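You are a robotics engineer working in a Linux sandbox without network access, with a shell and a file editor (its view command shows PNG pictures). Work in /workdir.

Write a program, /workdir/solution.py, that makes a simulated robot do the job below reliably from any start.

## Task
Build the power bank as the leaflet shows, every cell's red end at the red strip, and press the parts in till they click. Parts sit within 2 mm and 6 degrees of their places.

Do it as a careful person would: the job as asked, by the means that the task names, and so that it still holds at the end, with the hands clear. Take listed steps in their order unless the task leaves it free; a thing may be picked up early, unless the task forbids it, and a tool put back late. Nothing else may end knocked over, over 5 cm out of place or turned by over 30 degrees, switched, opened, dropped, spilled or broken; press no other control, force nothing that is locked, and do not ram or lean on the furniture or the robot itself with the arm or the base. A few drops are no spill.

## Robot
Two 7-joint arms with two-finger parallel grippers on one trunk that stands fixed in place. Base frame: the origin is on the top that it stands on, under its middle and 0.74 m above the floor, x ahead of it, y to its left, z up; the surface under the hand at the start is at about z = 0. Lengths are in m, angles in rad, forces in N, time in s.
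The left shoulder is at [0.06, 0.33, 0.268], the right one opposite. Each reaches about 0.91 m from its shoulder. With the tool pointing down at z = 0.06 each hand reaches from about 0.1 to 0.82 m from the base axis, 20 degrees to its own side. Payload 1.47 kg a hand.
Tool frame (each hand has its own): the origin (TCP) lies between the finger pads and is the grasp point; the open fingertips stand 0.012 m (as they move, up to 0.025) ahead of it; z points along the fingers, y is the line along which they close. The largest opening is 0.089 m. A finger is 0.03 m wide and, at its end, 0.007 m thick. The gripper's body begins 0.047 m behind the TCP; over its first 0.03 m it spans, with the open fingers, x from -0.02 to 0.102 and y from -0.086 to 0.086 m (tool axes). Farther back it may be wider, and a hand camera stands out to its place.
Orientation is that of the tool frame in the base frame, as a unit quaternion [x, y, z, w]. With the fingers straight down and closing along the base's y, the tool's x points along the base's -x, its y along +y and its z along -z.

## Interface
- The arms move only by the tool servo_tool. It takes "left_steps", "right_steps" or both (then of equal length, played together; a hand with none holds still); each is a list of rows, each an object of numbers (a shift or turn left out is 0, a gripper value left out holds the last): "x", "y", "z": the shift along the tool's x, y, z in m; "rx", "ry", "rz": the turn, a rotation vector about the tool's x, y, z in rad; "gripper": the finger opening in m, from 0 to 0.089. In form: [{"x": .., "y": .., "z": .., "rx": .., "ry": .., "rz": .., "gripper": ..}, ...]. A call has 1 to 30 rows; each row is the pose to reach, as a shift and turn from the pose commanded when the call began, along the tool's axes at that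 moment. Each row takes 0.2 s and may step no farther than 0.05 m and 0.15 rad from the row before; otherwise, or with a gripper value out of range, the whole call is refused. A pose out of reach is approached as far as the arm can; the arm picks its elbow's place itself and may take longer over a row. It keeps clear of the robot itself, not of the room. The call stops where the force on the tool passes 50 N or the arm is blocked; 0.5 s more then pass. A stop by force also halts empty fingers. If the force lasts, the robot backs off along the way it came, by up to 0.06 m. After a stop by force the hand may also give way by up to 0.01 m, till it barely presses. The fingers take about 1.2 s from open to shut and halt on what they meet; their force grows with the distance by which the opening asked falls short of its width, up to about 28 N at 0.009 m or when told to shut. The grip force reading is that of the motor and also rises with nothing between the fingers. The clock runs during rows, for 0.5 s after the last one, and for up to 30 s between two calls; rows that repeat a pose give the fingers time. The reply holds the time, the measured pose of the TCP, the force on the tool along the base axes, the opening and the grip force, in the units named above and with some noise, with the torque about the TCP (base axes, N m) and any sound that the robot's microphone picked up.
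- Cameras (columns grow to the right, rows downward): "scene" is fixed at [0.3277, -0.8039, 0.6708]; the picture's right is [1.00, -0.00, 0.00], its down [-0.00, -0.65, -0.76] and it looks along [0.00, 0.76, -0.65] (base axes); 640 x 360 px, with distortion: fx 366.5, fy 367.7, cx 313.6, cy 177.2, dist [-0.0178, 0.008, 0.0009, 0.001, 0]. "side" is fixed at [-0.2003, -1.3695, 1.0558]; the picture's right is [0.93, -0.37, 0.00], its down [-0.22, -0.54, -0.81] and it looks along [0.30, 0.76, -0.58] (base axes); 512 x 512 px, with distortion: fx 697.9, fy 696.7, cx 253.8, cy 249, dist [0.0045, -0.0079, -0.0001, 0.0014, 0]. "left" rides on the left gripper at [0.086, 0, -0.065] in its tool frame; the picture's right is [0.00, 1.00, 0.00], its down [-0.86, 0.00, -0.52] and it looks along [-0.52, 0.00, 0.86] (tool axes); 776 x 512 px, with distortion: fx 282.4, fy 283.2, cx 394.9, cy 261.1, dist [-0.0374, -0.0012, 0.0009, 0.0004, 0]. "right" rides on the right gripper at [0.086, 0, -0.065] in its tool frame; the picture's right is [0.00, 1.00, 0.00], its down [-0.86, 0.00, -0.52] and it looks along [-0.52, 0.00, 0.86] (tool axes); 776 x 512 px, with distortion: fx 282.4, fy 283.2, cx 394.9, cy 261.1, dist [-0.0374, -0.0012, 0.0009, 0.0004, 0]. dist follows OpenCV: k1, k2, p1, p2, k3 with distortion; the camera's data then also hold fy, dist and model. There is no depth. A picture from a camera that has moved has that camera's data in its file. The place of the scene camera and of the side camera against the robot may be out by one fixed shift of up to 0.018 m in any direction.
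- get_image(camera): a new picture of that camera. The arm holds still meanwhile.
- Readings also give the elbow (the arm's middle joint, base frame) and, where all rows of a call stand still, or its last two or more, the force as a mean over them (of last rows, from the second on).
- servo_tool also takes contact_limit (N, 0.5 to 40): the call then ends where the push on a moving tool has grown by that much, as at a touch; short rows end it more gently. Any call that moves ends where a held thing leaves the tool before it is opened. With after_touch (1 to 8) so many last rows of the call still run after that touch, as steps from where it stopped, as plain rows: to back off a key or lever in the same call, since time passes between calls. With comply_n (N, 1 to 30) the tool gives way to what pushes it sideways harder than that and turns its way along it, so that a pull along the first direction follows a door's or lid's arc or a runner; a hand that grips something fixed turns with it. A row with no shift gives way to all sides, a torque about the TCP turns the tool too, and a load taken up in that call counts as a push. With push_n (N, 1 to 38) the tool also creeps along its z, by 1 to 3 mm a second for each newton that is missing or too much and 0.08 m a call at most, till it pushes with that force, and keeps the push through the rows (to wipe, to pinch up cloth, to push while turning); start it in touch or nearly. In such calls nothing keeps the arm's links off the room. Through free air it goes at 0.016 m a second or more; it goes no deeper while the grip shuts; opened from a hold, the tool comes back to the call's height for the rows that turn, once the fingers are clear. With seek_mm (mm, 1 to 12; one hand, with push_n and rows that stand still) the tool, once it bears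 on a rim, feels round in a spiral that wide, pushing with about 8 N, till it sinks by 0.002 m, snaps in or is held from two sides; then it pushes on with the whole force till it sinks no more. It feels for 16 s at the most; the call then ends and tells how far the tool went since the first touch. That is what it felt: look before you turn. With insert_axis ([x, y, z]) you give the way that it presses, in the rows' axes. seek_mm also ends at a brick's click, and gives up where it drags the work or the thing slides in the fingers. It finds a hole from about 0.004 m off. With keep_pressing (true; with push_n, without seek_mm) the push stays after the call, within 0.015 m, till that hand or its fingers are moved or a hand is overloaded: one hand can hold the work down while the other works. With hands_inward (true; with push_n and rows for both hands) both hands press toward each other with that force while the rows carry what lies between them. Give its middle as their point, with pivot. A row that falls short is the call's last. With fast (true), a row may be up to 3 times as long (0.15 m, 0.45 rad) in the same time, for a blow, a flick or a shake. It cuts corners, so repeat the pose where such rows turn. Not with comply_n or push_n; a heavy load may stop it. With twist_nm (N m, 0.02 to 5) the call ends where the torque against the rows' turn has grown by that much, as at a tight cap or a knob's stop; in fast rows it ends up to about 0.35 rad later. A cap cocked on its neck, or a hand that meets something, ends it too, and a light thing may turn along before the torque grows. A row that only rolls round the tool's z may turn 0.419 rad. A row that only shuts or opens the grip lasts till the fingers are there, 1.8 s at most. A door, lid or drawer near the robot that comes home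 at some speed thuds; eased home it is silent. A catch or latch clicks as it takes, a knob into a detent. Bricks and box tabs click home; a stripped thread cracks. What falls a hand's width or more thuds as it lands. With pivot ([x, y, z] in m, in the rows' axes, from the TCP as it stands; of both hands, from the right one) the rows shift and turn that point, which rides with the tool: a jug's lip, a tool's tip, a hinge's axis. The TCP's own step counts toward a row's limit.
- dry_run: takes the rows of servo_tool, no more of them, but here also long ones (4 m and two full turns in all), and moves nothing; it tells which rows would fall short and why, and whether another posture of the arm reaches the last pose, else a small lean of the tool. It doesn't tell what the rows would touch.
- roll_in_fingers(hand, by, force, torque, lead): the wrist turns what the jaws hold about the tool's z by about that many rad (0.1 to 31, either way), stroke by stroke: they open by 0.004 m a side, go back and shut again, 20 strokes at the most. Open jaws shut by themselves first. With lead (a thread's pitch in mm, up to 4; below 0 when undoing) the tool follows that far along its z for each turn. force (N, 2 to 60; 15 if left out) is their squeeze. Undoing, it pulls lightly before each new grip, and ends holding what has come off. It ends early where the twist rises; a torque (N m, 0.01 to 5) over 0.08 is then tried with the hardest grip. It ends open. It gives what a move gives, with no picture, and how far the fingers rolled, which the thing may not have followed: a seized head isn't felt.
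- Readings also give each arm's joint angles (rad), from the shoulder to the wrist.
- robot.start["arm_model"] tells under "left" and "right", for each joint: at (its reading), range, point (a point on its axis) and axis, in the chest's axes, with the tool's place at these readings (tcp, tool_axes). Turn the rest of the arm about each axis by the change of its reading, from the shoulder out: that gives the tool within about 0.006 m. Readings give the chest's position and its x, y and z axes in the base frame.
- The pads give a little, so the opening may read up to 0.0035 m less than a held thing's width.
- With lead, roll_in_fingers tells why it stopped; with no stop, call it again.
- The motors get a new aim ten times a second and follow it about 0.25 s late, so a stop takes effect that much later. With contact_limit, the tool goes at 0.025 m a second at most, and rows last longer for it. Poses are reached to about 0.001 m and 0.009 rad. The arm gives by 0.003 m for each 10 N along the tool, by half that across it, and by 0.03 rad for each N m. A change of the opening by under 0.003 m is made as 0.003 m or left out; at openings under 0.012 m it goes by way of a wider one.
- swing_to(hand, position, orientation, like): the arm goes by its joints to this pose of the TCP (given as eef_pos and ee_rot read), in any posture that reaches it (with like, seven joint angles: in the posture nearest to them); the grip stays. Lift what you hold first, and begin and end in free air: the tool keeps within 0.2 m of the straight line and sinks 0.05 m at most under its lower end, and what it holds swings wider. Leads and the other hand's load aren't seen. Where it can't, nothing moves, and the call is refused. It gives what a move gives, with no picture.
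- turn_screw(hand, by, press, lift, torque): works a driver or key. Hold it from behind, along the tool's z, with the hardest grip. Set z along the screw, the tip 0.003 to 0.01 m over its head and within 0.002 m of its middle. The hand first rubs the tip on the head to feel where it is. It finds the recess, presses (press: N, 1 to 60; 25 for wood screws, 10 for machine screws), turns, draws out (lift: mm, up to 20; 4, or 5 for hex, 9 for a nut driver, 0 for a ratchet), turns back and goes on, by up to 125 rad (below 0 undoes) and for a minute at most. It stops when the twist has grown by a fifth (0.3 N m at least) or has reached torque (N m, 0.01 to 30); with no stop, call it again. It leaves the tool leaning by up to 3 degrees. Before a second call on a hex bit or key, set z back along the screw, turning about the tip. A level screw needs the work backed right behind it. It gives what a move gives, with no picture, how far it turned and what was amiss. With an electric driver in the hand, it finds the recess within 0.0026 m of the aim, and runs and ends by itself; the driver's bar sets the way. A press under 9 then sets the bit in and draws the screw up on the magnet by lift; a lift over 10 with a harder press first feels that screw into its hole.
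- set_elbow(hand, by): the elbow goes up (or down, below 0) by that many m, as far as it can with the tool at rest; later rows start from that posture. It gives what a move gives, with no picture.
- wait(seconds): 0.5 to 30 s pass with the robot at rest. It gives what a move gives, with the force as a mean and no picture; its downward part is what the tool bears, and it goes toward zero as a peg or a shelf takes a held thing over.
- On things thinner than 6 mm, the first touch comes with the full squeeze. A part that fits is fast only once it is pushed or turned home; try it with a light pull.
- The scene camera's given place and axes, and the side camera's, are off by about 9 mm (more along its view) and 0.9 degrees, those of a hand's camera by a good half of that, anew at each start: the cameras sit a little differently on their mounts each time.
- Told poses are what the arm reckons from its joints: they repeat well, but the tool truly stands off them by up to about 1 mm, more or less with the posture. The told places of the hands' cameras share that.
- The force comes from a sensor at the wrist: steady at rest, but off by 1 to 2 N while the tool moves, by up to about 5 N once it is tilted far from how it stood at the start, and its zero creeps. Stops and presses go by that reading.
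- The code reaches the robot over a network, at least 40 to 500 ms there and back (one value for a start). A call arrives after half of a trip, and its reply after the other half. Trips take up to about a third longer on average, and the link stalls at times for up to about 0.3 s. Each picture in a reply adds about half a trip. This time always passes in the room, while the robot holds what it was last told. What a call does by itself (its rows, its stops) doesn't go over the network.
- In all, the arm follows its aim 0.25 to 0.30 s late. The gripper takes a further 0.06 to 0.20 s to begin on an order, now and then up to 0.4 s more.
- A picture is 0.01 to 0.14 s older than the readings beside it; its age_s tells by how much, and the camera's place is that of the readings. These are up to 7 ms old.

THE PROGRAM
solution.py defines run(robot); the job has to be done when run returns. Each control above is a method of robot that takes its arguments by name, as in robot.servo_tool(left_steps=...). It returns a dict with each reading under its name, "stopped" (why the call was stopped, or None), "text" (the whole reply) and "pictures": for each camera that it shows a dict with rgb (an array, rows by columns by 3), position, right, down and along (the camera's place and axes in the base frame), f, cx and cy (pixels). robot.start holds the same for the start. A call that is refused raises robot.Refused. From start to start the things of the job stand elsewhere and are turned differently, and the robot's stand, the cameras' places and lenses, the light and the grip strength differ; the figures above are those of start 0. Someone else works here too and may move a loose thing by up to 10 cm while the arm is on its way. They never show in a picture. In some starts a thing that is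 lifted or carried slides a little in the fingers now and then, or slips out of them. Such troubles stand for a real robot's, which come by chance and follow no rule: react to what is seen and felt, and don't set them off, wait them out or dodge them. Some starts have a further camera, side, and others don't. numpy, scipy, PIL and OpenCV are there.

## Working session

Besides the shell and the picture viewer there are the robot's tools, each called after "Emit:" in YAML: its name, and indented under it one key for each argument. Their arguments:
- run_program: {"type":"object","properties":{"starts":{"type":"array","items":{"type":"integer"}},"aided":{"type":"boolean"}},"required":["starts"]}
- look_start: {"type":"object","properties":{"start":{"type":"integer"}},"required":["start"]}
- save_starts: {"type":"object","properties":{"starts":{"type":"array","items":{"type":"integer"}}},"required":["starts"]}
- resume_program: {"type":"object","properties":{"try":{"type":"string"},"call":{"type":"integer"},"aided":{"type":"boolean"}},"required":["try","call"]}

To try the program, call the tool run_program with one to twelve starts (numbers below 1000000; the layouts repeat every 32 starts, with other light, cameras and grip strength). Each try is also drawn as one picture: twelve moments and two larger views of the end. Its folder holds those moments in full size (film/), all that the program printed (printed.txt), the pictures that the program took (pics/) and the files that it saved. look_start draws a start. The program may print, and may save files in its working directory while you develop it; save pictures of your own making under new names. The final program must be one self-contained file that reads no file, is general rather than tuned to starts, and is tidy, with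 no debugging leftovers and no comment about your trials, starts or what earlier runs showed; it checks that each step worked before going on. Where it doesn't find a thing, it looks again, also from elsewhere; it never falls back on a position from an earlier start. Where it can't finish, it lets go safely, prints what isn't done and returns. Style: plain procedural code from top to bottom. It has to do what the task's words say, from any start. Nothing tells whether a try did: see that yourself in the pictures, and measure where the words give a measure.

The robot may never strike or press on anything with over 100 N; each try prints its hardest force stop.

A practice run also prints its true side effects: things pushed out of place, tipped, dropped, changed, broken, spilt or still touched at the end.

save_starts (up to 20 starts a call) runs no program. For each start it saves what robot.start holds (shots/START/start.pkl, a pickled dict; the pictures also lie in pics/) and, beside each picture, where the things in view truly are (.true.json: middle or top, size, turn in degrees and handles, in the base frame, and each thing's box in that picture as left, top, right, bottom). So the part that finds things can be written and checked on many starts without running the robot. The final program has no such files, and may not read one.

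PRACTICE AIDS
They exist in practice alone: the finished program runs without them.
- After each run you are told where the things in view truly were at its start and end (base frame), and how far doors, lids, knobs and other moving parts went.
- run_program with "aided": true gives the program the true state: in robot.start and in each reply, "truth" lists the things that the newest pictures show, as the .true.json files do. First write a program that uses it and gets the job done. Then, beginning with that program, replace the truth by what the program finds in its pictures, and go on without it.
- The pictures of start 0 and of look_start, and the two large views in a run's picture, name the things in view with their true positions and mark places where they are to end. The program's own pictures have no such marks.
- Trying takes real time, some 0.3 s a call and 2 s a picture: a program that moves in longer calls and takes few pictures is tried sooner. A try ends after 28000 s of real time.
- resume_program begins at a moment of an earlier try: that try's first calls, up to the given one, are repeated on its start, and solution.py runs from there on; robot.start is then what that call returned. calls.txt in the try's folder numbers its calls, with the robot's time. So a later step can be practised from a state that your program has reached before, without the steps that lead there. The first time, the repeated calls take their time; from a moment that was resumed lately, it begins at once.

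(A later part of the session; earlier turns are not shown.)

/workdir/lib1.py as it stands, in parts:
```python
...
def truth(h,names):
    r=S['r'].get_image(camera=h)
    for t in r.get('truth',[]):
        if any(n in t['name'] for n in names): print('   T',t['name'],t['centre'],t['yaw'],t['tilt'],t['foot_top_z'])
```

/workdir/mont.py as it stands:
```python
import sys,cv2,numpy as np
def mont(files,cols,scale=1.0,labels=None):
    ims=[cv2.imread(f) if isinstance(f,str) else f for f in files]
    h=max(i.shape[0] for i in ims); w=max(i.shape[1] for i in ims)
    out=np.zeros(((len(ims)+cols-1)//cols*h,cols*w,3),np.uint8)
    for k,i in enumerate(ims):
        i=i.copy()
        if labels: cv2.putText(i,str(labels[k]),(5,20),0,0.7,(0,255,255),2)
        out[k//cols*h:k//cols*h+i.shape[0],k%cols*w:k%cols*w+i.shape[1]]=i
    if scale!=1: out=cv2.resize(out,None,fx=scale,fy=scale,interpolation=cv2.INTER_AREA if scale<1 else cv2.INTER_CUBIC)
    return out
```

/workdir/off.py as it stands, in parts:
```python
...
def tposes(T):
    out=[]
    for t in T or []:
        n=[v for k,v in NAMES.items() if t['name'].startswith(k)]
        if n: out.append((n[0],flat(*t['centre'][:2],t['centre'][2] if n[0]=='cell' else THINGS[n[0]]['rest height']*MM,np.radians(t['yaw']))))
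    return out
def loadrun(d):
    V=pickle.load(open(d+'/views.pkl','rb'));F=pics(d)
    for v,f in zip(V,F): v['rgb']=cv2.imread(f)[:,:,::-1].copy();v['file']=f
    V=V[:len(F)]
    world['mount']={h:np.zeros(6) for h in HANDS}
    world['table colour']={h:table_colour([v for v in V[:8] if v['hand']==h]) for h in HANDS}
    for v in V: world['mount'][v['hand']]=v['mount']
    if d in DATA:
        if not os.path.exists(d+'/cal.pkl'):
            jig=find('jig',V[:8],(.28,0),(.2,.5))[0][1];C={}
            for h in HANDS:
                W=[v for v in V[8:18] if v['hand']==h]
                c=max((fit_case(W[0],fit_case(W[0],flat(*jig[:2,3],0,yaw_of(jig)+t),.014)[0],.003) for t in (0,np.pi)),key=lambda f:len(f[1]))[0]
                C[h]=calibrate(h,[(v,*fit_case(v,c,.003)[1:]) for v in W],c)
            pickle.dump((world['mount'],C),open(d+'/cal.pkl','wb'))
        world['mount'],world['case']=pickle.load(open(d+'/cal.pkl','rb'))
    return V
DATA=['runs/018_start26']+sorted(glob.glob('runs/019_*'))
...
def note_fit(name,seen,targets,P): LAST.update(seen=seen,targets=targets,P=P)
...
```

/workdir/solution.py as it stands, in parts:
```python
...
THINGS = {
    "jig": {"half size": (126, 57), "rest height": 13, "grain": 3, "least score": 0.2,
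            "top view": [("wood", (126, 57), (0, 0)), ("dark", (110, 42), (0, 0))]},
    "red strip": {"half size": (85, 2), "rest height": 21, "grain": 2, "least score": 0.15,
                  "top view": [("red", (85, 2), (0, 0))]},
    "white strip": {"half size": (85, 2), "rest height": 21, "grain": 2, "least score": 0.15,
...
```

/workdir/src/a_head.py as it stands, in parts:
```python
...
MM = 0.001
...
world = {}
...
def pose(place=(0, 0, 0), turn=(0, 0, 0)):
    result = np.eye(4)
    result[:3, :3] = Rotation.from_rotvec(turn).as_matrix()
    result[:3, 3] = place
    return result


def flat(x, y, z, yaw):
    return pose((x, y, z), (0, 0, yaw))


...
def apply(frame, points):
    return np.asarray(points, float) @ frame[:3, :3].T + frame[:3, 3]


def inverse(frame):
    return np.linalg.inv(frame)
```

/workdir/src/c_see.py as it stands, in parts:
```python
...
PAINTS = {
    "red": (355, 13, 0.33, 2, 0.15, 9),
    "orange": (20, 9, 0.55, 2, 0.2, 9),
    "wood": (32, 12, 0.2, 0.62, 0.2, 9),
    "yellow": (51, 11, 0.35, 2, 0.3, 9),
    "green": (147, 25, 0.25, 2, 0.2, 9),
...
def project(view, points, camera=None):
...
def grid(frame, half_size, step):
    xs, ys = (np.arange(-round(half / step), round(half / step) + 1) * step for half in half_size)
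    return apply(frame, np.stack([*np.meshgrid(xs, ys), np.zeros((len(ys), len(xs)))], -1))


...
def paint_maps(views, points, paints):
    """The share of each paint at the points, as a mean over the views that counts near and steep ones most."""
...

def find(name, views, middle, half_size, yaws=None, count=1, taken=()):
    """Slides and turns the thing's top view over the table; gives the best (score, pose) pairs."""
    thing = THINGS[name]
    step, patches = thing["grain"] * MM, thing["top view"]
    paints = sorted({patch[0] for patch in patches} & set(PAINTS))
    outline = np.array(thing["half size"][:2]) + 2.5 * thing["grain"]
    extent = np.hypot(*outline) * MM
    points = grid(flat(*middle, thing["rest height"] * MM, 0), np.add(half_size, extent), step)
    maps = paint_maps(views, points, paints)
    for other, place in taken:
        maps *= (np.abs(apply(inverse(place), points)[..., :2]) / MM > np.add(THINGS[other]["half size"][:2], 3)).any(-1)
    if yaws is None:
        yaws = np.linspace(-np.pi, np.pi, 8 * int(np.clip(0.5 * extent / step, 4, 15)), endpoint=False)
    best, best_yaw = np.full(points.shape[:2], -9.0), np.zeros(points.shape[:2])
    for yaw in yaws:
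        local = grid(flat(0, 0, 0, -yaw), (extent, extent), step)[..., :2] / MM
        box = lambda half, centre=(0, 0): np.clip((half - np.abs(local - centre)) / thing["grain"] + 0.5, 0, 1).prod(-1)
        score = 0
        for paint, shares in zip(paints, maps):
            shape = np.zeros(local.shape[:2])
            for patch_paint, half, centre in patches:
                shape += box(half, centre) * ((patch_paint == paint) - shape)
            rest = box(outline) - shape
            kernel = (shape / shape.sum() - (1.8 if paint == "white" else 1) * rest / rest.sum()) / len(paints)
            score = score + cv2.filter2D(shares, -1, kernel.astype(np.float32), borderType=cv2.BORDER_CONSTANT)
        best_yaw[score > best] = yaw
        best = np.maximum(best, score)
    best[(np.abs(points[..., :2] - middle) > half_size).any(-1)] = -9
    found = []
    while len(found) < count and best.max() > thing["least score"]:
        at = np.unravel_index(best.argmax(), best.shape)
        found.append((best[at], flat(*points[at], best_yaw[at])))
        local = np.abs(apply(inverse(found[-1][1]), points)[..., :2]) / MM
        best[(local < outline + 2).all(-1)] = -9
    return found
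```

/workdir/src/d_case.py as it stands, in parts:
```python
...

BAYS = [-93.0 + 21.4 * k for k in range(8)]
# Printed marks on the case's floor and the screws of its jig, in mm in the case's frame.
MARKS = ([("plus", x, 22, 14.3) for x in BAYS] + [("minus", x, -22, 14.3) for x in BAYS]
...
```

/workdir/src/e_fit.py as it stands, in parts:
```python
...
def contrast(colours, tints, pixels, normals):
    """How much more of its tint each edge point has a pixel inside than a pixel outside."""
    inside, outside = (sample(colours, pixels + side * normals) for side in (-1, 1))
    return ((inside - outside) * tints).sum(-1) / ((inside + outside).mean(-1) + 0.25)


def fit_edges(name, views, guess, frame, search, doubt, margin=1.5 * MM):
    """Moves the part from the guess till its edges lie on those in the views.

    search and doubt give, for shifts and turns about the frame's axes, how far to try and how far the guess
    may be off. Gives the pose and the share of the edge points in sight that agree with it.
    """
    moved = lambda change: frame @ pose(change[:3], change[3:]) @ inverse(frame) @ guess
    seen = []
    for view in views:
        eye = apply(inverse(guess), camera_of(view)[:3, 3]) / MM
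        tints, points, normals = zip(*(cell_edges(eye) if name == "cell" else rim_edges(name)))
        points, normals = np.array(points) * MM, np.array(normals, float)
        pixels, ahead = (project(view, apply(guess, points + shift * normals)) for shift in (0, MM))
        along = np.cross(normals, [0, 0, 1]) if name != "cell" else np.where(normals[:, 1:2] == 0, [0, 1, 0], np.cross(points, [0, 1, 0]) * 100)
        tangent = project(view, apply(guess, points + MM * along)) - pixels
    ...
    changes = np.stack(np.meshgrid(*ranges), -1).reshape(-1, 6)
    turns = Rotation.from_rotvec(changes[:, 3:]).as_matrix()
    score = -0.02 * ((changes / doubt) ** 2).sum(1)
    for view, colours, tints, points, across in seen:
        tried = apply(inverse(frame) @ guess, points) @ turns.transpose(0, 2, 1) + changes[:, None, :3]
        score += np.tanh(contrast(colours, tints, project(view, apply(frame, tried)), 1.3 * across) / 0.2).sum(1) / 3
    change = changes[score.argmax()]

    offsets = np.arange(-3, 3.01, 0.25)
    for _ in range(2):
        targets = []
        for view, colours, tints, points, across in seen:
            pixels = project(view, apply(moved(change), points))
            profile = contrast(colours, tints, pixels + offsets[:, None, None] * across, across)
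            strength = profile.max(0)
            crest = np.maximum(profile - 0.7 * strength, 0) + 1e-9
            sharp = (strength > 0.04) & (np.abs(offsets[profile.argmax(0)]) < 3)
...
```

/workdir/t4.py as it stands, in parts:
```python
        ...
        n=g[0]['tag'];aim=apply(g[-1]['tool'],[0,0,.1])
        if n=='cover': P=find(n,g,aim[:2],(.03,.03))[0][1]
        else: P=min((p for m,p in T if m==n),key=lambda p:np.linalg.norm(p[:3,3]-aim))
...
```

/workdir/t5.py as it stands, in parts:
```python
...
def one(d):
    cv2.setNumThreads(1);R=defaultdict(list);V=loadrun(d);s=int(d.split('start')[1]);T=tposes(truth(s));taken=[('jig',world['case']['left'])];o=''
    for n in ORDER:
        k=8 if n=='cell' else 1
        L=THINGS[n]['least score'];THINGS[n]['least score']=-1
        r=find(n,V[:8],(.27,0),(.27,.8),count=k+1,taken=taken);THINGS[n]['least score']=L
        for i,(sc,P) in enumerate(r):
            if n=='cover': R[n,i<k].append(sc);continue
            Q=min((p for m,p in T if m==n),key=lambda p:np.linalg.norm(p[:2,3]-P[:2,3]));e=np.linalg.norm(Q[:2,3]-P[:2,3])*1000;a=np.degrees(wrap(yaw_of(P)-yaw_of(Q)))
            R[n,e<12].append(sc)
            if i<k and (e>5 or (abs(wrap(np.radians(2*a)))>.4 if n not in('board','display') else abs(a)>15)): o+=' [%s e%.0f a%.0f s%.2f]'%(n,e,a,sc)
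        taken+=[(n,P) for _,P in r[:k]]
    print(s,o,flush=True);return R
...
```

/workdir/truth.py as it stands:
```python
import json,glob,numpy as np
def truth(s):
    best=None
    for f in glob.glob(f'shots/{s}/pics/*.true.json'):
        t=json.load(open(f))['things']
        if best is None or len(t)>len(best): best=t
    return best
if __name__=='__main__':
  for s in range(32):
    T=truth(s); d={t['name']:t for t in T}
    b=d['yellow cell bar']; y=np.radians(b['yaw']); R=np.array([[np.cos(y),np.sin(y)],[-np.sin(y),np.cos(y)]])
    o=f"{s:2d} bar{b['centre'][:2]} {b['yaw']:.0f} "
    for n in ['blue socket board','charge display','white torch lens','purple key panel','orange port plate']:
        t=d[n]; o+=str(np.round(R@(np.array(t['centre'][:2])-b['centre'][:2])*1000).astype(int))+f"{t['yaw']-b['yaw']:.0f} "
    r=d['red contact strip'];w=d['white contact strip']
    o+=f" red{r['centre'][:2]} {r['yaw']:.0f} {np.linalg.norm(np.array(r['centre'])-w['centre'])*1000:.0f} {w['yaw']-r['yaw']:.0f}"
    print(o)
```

View /workdir/v/m1.png

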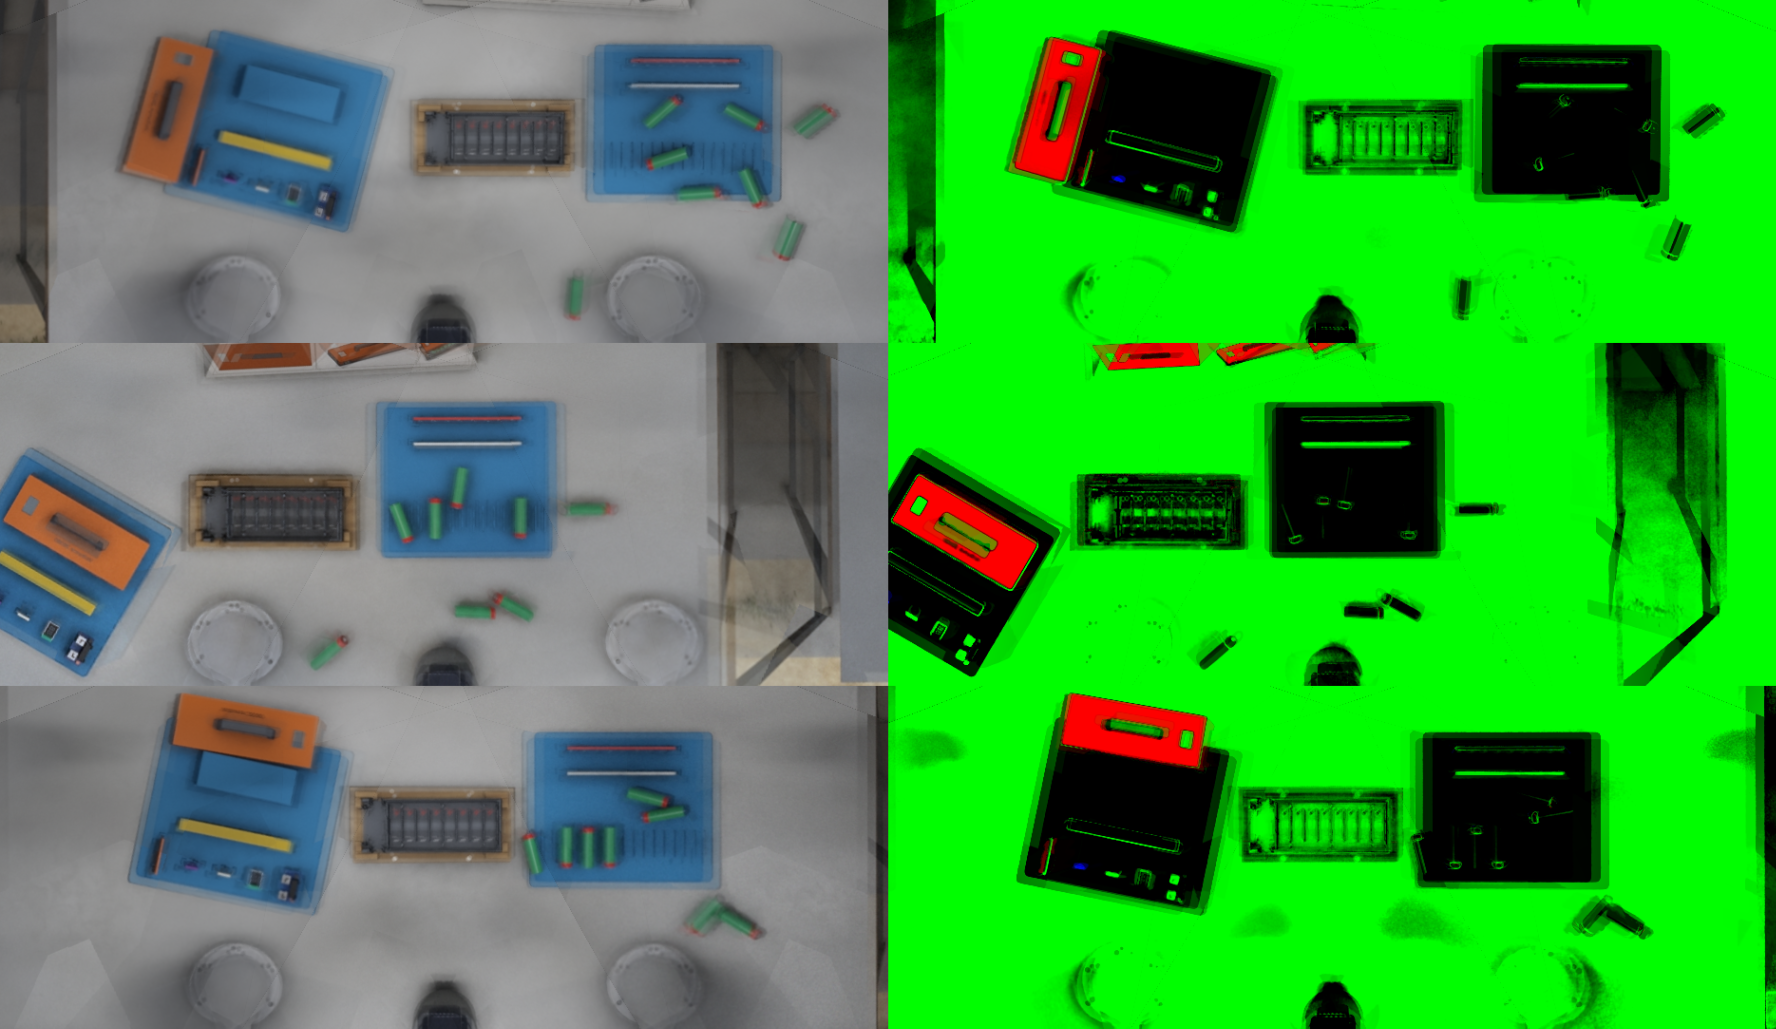

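```bash
cd /workdir; python3 - <<'E'
s=open('src/c_see.py').read()
s=s.replace('(1.8 if paint == "white" else 1) * rest','(1.8 if min(thing["half size"]) < 3 else 1) * rest')
s=s.replace('"orange": (20, 9, 0.55, 2, 0.2, 9)','"orange": (18, 14, 0.3, 2, 0.2, 9)')
s=s.replace('outline = np.array(thing["half size"][:2]) + 2.5 * thing["grain"]','outline = np.array(thing["half size"]) + 8')
s=s.replace("best[(local < outline + 2).all(-1)] = -9","best[(local < outline - 1).all(-1)] = -9")
open('src/c_see.py','w').write(s)
s=open('t5.py').read()
s=s.replace("(.27,0),(.27,.8)","(.26,0),(.25,.8)")
open('t5.py','w').write(s)
E
export OMP_NUM_THREADS=1 OPENBLAS_NUM_THREADS=1; time python3 t5.py
```

```text
1 
26  [plate e268 a92 s0.20] [key e6 a10 s0.27]
13  [plate e98 a-89 s0.32] [key e6 a9 s0.55] [display e5 a6 s0.51]
0  [plate e5 a-1 s0.36]
15  [plate e415 a82 s0.28]
23 
24 
20  [plate e360 a-88 s0.37]
30  [plate e1131 a6 s0.52]
8 
5  [cell e9 a27 s0.39] [plate e143 a92 s0.23] [key e4 a20 s0.23]
9 
('bar', False) 12 [0.3, 0.35, 0.38]
('bar', True) 12 [0.76, 0.83, 0.88]
('board', False) 12 [0.21, 0.24, 0.31]
('board', True) 12 [0.4, 0.55, 0.6]
('cell', False) 12 [0.26, 0.31, 0.35]
('cell', True) 96 [0.39, 0.64, 0.75]
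('cover', False) 12 [0.25, 0.26, 0.27]
('cover', True) 12 [0.65, 0.73, 0.76]
('display', False) 12 [0.23, 0.34, 0.39]
('display', True) 12 [0.48, 0.66, 0.73]
('key', False) 11 [0.0, 0.02, 0.07]
('key', True) 13 [0.07, 0.41, 0.69]
('lens', False) 12 [0.22, 0.37, 0.5]
('lens', True) 12 [0.44, 0.71, 0.79]
('plate', False) 18 [0.15, 0.25, 0.52]
('plate', True) 6 [0.36, 0.47, 0.79]
('red strip', False) 12 [0.15, 0.21, 0.31]
('red strip', True) 12 [0.31, 0.47, 0.71]
('white strip', False) 12 [0.08, 0.09, 0.19]
('white strip', True) 12 [0.25, 0.45, 0.57]
real	1m58.690s
user	3m52.652s
sys	0m2.110s
```

```bash
cd /workdir; python3 - <<'E'
s=open('src/c_see.py').read()
s=s.replace('''    for other, place in taken:
        maps *= (np.abs(apply(inverse(place), points)[..., :2]) / MM > np.add(THINGS[other]["half size"][:2], 3)).any(-1)
''','')
s=s.replace('''    found = []
''','''    for other, place in taken:
        best[(np.abs(apply(inverse(place), points)[..., :2]) / MM < np.add(THINGS[other]["half size"], 6)).all(-1)] = -9
    found = []
''')
open('src/c_see.py','w').write(s)
E
cat > t7.py <<'E'
from off import *
def one(d):
    cv2.setNumThreads(1);V=loadrun(d)[:8];s=int(d.split('start')[1]);T=tposes(truth(s));taken=[('jig',world['case']['left'])]+[t for t in T if t[0] in('cell','bar','red strip')]
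    taken+=[('cover',find('cover',V,(.26,0),(.25,.8))[0][1])];o='%2d '%s
    Q=[p for m,p in T if m=='plate'][0];THINGS['plate']['least score']=-1;THINGS['plate']['grain']=2
    for z,w in ((23,1.5),(19,2),(15,2.9),(15,4)):
        THINGS['plate'].update({'rest height':z,'half size':(w,29),'top view':[('orange',(w,29),(0,0))]})
        r=find('plate',V,(.26,0),(.25,.8),count=3,taken=taken,yaws=np.radians(np.arange(0,180,6)))
        e=[np.linalg.norm(Q[:2,3]-P[:2,3])*1000 for _,P in r]
        o+=' | '+' '.join('%.2f@%.0f'%(a[0],b) for a,b in zip(r[:2],e))
    print(o,flush=True)
from multiprocessing import Pool
Pool(2).map(one,DATA)
E
export OMP_NUM_THREADS=1 OPENBLAS_NUM_THREADS=1; time python3 t7.py
```

```text
26  | 0.14@715 0.14@811 | 0.27@4 0.15@715 | 0.37@4 0.15@765 | 0.55@4 0.28@549
 1  | 0.36@4 0.16@638 | 0.51@2 0.16@638 | 0.58@2 0.18@34 | 0.57@2 0.37@520
 0  | 0.35@4 0.13@697 | 0.57@2 0.13@806 | 0.58@0 0.17@839 | 0.61@0 0.20@37
13  | 0.17@357 0.16@5 | 0.47@3 0.17@355 | 0.66@1 0.17@38 | 0.66@1 0.21@30
15  | 0.16@908 0.14@638 | 0.37@1 0.17@754 | 0.53@2 0.18@754 | 0.64@2 0.19@37
23  | 0.76@1 0.25@1395 | 0.74@1 0.27@1397 | 0.63@1 0.28@1379 | 0.50@1 0.46@547
20  | 0.32@0 0.24@1182 | 0.55@2 0.28@1181 | 0.67@2 0.37@1184 | 0.63@2 0.48@1186
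24  | 0.47@3 0.14@727 | 0.51@2 0.17@590 | 0.54@0 0.16@590 | 0.63@0 0.40@596
30  | 0.46@1131 0.45@1138 | 0.61@1 0.46@1136 | 0.63@1 0.46@1136 | 0.69@1 0.48@374
 8  | 0.51@1 0.20@1360 | 0.68@4 0.23@34 | 0.67@4 0.28@1363 | 0.61@4 0.45@1362
 5  | 0.21@853 0.15@287 | 0.44@2 0.19@853 | 0.51@2 0.18@852 | 0.65@2 0.19@36
 9  | 0.42@1 0.21@1159 | 0.65@1 0.25@1159 | 0.68@3 0.30@1157 | 0.69@1 0.36@1157
real	0m24.455s
user	0m44.725s
sys	0m1.722s
```

```bash
cd /workdir; cat > src/k_things.py <<'E'
# ---------------------------------------------------------------- the things

# Mixtures of red, green and blue in which a part stands out from what is round it.
TINTS = {"light": (1, 0, 0), "shade": (0, -1, 0), "red": (1, -1, 0), "orange": (1, 0, -1), "yellow": (0.5, 0.5, -1),
         "purple": (1, -0.6, 0), "green": (-0.3, 1, -0.7), "not orange": (-1, 0, 1)}
CELL_RADIUS = 9.2
ALONG_X, ALONG_Y = 0.0, np.pi / 2

# Each thing's frame lies in the middle of its top face (a cell's on its axis); all in mm.
#   half size, depth, peak: its extent round, below and above the frame;  heights: where the frame may lie at rest
#   top view: painted patches (paint, half size, centre), later ones on top, to be seen that far below the frame
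#   rims: rectangles (tint, half size, centre) of its top face that hold more of the tint than their surroundings
#   grips: (heading of the hand's camera, width, depth of the fingertips, height that they must keep in the case
#           or None where they don't fit into it, drawback)
THINGS = {
    "jig": {"half size": (126, 57), "peak": 24, "heights": [13], "grain": 3, "least score": 0.2,
            "top view": [("wood", (126, 57), (0, 0)), ("dark", (110, 42), (0, 0))]},
    "cover": {"half size": (110, 42), "depth": 15.5, "peak": 21.5, "heights": [20], "grain": 3, "least score": 0.4,
              "top view": [("orange", (110, 42), (0, 0)), ("", (45, 10), (0, 0)), ("", (9, 13.5), (83.5, 0))],
              "rims": [("orange", (110, 42), (0, 0)), ("not orange", (8.9, 13.9), (83.5, 0))],
              "grips": [(ALONG_X, 16, -7.5, 0, 0)], "clicks": True},
    "bar": {"half size": (88, 9), "depth": 3, "heights": [17, 5], "grain": 2.5, "least score": 0.45,
            "top view": [("yellow", (88, 9), (0, 0))], "rims": [("yellow", (88, 9), (0, 0))],
            "grips": [(ALONG_X, 18, 3.5, 34, 0)], "clicks": True, "symmetric": True},
    "cell": {"half size": (9.2, 32.5), "depth": 9.2, "peak": 9.2, "heights": [12], "grain": 2, "least score": 0.36,
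             "top view": [("green", (9.2, 32.5), (0, 0)), ("red", (9.2, 5), (0, 27.5))],
             "grips": [(ALONG_X, 65, 3, 33.5, 0), (ALONG_Y, 18.4, 2, 34.2, 0.5)], "clicks": True},
    "red strip": {"half size": (85, 2), "depth": 17, "heights": [21], "grain": 2, "least score": 0.2,
                  "top view": [("red", (85, 2), (0, 0))], "rims": [("red", (85, 2), (0, 0))],
                  "grips": [(ALONG_X, 4, 6, 30.5, 0)], "symmetric": True},
    "plate": {"half size": (1.5, 29), "depth": 19, "heights": [23], "grain": 2, "least score": 0.2,
              "top view": [("orange", (3, 29), (0, 0))], "below": 8, "rims": [("orange", (1.5, 29), (0, 0))],
              "grips": [(ALONG_Y, 3, 7, 31.5, 0)], "symmetric": True},
    "key": {"half size": (10, 2), "depth": 19, "heights": [23], "grain": 1.5, "least score": 0.12,
            "top view": [("purple", (10, 3), (0, 0))], "below": 6, "rims": [("purple", (10, 2), (0, 0))],
            "grips": [(ALONG_X, 4, 6, 31, 0), (ALONG_Y, 20, 6, 31, 1)], "symmetric": True},
    "board": {"half size": (14, 25), "depth": 8, "heights": [22, 10], "grain": 1.5, "least score": 0.28,
              "top view": [("navy", (14, 25), (0, 0)), ("dark", (6, 16), (-7, 0)),
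                           ("grey", (6.4, 6.5), (7.6, 12.9)), ("grey", (6.4, 6.5), (7.6, -12.9))],
              "rims": [("light", (6.4, 6.5), (7.6, 12.9)), ("light", (6.4, 6.5), (7.6, -12.9))],
              "grips": [(ALONG_X, 39, 4.5, 0, 0), (ALONG_Y, 28, 6, None, 3)], "clicks": True},
    "display": {"half size": (9, 14), "depth": 8, "heights": [18, 10], "grain": 1.5, "least score": 0.3,
                "top view": [("grey", (9, 14), (0, 0)), ("green", (9, 2), (0, -12))],
                "rims": [("light", (9, 14), (0, 0)), ("shade", (7.5, 10.7), (0, 1.2)), ("green", (9, 2.3), (0, -11.8))],
                "grips": [(ALONG_X, 28, 4, 0, 0), (ALONG_Y, 18, 4, None, 3)], "clicks": True},
    "white strip": {"half size": (85, 2), "depth": 17, "heights": [21], "grain": 2, "least score": 0.18,
                    "top view": [("white", (85, 2), (0, 0))], "rims": [("light", (85, 2), (0, 0))],
                    "grips": [(ALONG_X, 4, 6, 30.5, 0)], "symmetric": True},
    "lens": {"half size": (10, 2), "depth": 19, "heights": [23], "grain": 1.5, "least score": 0.3,
             "top view": [("white", (10, 2), (0, 0))], "rims": [("light", (10, 2), (0, 0))],
             "grips": [(ALONG_X, 4, 6, 31, 0), (ALONG_Y, 20, 6, 31, 1)], "symmetric": True},
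}

# The leaflet's steps: each part with the place of its frame in the case's frame, in mm.
BAYS = [-93.0 + 21.4 * k for k in range(8)]
STEPS = ([("red strip", (-18.5, 35.2, 32)), ("white strip", (-18.5, -35.2, 32)), ("board", (86, 0, 25)),
          ("display", (84, 0, 32)), ("plate", (105, 0, 34)), ("lens", (86, -37.5, 34)), ("key", (86, 37.5, 34))]
         + [("cell", (x, 0, 24)) for x in BAYS] + [("bar", (-18.5, 0, 36.5)), ("cover", (0, 0, 38.7))])


E
python3 - <<'E'
s=open('/workdir/src/k_things.py').read()
s=s.replace('[(ALONG_X, 65, 3, 33.5, 0), (ALONG_Y, 18.4, 2, 34.2, 0.5)]','[(ALONG_X, 65, 3, 33.5, 0), (ALONG_Y, 18.4, 2, 34.2, 0.5)]')
s=open('/workdir/src/d_case.py').read()
s=s.replace("BAYS = [-93.0 + 21.4 * k for k in range(8)]\n","")
open('/workdir/src/d_case.py','w').write(s)
s=open('/workdir/src/c_see.py').read()
i=s.index('def find(')
s=s[:i]+'''def top_view_kernel(thing, paint, yaw, extent):
    """Weights that give the paint's mean share on the thing, turned by the yaw, less its share round it."""
    local = grid(flat(0, 0, 0, -yaw), (extent, extent), thing["grain"] * MM)[..., :2] / MM
    box = lambda half, centre: np.clip((half - np.abs(local - centre)) / thing["grain"] + 0.5, 0, 1).prod(-1)
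    shape = np.zeros(local.shape[:2])
    for patch_paint, half, centre in thing["top view"]:
        shape += box(half, centre) * ((patch_paint == paint) - shape)
    rest = box(np.add(thing["half size"], 8), 0) - shape
    thin = min(thing["half size"]) < 3
    return (shape / shape.sum() - (1.8 if thin else 1) * rest / rest.sum()).astype(np.float32)


def find(name, views, middle, half_size, count=1, taken=(), yaws=None):
    """Slides and turns the thing's top view over an area; gives its likeliest poses outside the things already taken."""
    thing = THINGS[name]
    step, extent = thing["grain"] * MM, (np.hypot(*thing["half size"]) + 12) * MM
    paints = sorted({patch[0] for patch in thing["top view"]} & set(PAINTS))
    points = grid(flat(*middle, 0, 0), np.add(half_size, extent), step)
    if yaws is None:
        yaws = np.linspace(0, 2 * np.pi, 8 * int(np.clip(0.5 * extent / step, 4, 15)), endpoint=False)
        yaws = yaws[:len(yaws) // 2] if thing.get("symmetric") else yaws
    best, best_rest = np.full(points.shape[:2], -9.0), np.zeros((*points.shape[:2], 2))
    for height in thing["heights"]:
        maps = paint_maps(views, points + (0, 0, (height - thing.get("below", 0)) * MM), paints)
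        for yaw in yaws:
            score = np.mean([cv2.filter2D(shares, -1, top_view_kernel(thing, paint, yaw, extent), borderType=cv2.BORDER_CONSTANT)
                             for paint, shares in zip(paints, maps)], axis=0)
            best_rest[score > best] = height * MM, yaw
            best = np.maximum(best, score)
    best[(np.abs(points[..., :2] - middle) > half_size).any(-1)] = -9
    found, taken = [], list(taken)
    while len(found) < count:
        for other, place in taken:
            best[(np.abs(apply(inverse(place), points)[..., :2]) / MM < np.add(THINGS[other]["half size"], 6)).all(-1)] = -9
        at = np.unravel_index(best.argmax(), best.shape)
        if best[at] < thing["least score"]:
            break
        found.append(flat(*points[at][:2], *best_rest[at]))
        note_score(name, best[at], found[-1])
        taken = [(name, found[-1])]
    return found


'''
open('/workdir/src/c_see.py','w').write(s)

s=open('/workdir/src/e_fit.py').read()
a=s.index('    offsets = np.arange(-3, 3.01, 0.25)')
s=s[:a]+'''    # All but the last view may be a little off, as the arm's own errors change with its pose.
    offsets = np.arange(-3, 3.01, 0.25)
    unknowns = np.r_[change, np.zeros(3 * len(seen))]
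    scale = np.r_[doubt, np.full(3 * len(seen) - 3, 0.15 * MM), np.full(3, 1e-6)]
    edge_pixels = lambda x: [project(view, apply(moved(x), points) + slack)
                             for (view, _, _, points, _), slack in zip(seen, x[6:].reshape(-1, 3))]
    for _ in range(2):
        targets = []
        for pixels, (_, colours, tints, _, across) in zip(edge_pixels(unknowns), seen):
            profile = contrast(colours, tints, pixels + offsets[:, None, None] * across, across)
            strength = profile.max(0)
            crest = np.maximum(profile - 0.7 * strength, 0) + 1e-9
            sharp = (strength > 0.04) & (np.abs(offsets[profile.argmax(0)]) < 3)
            targets.append(((pixels * across).sum(1) + offsets @ crest / crest.sum(0), sharp))
        misses = lambda x: np.concatenate([((pixels * sight[4]).sum(1) - target)[sharp]
                                           for pixels, sight, (target, sharp) in zip(edge_pixels(x), seen, targets)])
        unknowns = least_squares(lambda x: np.r_[misses(x) / 1.2, x / scale], unknowns, loss="soft_l1", x_scale=scale).x
    note_fit(name, seen, targets, moved(unknowns))
    return moved(unknowns), (np.abs(misses(unknowns)) < 1.3).sum() / sum(len(sharp) for _, sharp in targets)


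def fit_resting(name, views, guess):
    tilt = 0.015 if name in ("cell", "cover") else 0.003
    search = [6 * MM, 6 * MM, 0, 0, 0, 3 * MM / (max(THINGS[name]["half size"]) * MM)]
    doubt = np.array([6 * MM, 6 * MM, (3 if name in ("cell", "cover") else 1.5) * MM, tilt, 1e-4 if name == "cell" else tilt, 0.2])
    return fit_edges(name, views, guess, guess, search, doubt)


'''
s=s.replace("pose(change[:3], change[3:]) @ inverse(frame)","pose(change[:3], change[3:6]) @ inverse(frame)")
open('/workdir/src/e_fit.py','w').write(s)

s=open('/workdir/off.py').read()
s=s.replace("THINGS[n[0]]['rest height']","THINGS[n[0]]['heights'][0]").replace("find('jig',V[:8],(.28,0),(.2,.5))[0][1]","find('jig',V[:8],(.28,0),(.2,.5))[0]")
s+="SC=[]\ndef note_score(n,s,P): SC.append(s)\n"
open('/workdir/off.py','w').write(s)
s=open('/workdir/t4.py').read()
s=s.replace("(.03,.03))[0][1]","(.03,.03))[0]")
open('/workdir/t4.py','w').write(s)
E
export OMP_NUM_THREADS=1 OPENBLAS_NUM_THREADS=1; time python3 t4.py | cut -c1-1500
```

```text
cell mean [0.13, 0.91, -0.12, 0.7, -0.0, 0.08, 0.93] sd [0.85, 0.84, 0.75, 1.89, 0.03, 0.78, 0.07] minsup 0.66
red strip mean [0.3, -0.3, 0.45, 0.0, -0.01, 0.06, 0.96] sd [0.9, 0.85, 0.18, 0.0, 0.01, 0.57, 0.04] minsup 0.89
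white strip mean [0.16, -0.53, 0.46, 0.0, -0.0, 0.05, 0.98] sd [0.79, 0.93, 0.18, 0.0, 0.01, 0.57, 0.03] minsup 0.90
board mean [-0.37, 0.6, 1.13, -0.0, 0.0, 0.29, 0.96] sd [0.63, 0.52, 0.46, 0.01, 0.03, 0.35, 0.06] minsup 0.78
display mean [-0.07, 0.72, 0.96, -0.01, 0.01, 0.11, 0.95] sd [0.67, 0.67, 0.4, 0.02, 0.03, 0.37, 0.02] minsup 0.92
lens mean [-0.02, 0.53, 0.68, -0.0, 0.0, 0.31, 0.92] sd [0.65, 0.94, 0.64, 0.0, 0.01, 0.41, 0.07] minsup 0.75
bar mean [0.16, 0.51, 0.43, -0.0, -0.01, 0.16, 1.0] sd [0.51, 0.78, 0.43, 0.01, 0.06, 0.38, 0.01] minsup 0.97
cover mean [0.75, 0.2, 1.67, 0.77, 0.4, 0.03, 0.99] sd [1.09, 0.91, 2.64, 1.22, 0.59, 0.89, 0.01] minsup 0.97
key mean [0.26, 0.61, 0.2, -0.0, 0.0, 0.08, 0.94] sd [0.7, 0.9, 0.57, 0.0, 0.01, 0.49, 0.07] minsup 0.75
plate mean [-0.25, 0.82, 0.0, -0.0, 0.0, 0.1, 0.95] sd [0.55, 0.78, 0.21, 0.01, 0.0, 0.41, 0.06] minsup 0.76
cell flank -0.28; cell 22 -0.19; cell -32 0.21; red strip red x -85.0 -0.02; red strip red y -2.0 0.45; red strip red y 2.0 0.42; red strip red x 85.0 -0.01; white strip light x -85.0 -0.02; white strip light y -2.0 0.37; white strip light y 2.0 0.38; white strip light x 85.0 -0.03; board light x 1.2 0.41; board light x 14.0 0.34; board light y 6.4 0.28; board light y 19.4 0.31; board light y -19.4 0.22; board light y -6.4 0.24; display light x -9.0 0.36; display light x 9.0 0.31; display light y -14.0 0.34; display light y 14.0 0.08; display shade x -7.5 -0.07; display shade x 7.5 -0.08; display shade y -9.5 -0.17; display shade y 11.9 0.21; display green x -9.0 0.03; display green x 9.0 -0.09; display green y -14.1 0.36; display green y -9.5 0.24; lens light x -10.0 0.13; lens light x 10.0 0.23; lens light y -2.0 0.29; lens light y 2.0 0.36; bar yellow x -88.0 -0.07; bar yellow x 88.0 -0.07; bar yellow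 y -9.0 0.29; bar yellow y 9.0 0.30; cover orange x 110.0 0.00; cover orange y -42.0 0.13; cover orange y 42.0 0.18; cover not orange x 74.6 -0.11; cover not orange x 92.4 -0.09; cover not orange y -13.9 0.09; cover not orange y 13.9 -0.01; cover orange x -110.0 0.03; key purple x -10.0 0.10; key purple x 10.0 0.14; key purple y -2.0 0.20; key purple y 2.0 0.24; plate orange x -1.5 0.40; plate orange x 1.5 0.39; plate orange y -29.0 0.02; plate orange y 29.0 -0.00
['0 cell 0.97', '1 cell 0.95', '1 cell 0.95', '13 cell 0.82', '13 cell 0.82', '13 cell 0.84', '13 cell 0.84', '13 plate 0.97', '13 plate 0.97', '15 cell 0.93', '15 cell 0.93', '15 board 1.00', '15 board 1.00', '20 red strip 0.91', '20 red strip 0.91', '20 white strip 1.00', '20 white strip 1.00', '20 cell 0.94', '20 cell 0.94', '20 cell 0.66', '20 cell 0.66', '20 cell 0.96', '20 cell 0.96', '24 white strip 0.97', '24 white strip 0.97', '24 lens 0.75', '24 lens 0.75', '24 key 0.75', '24 key 0.75', '24 plate 0.76', '24 plate 0.76', '30 white strip 0.95', '30 white strip 0.95', '8 red strip 1.00', '8 red strip 1.00', '8 display 0.93', '8 display 0.93', '9 cell 0.95', '9 cell 0.95', '9 lens 0.85', '9 lens 0.85', '9 key 0.92', '9 key 0.92']
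real	0m16.903s
user	0m16.553s
sys	0m0.263s
```

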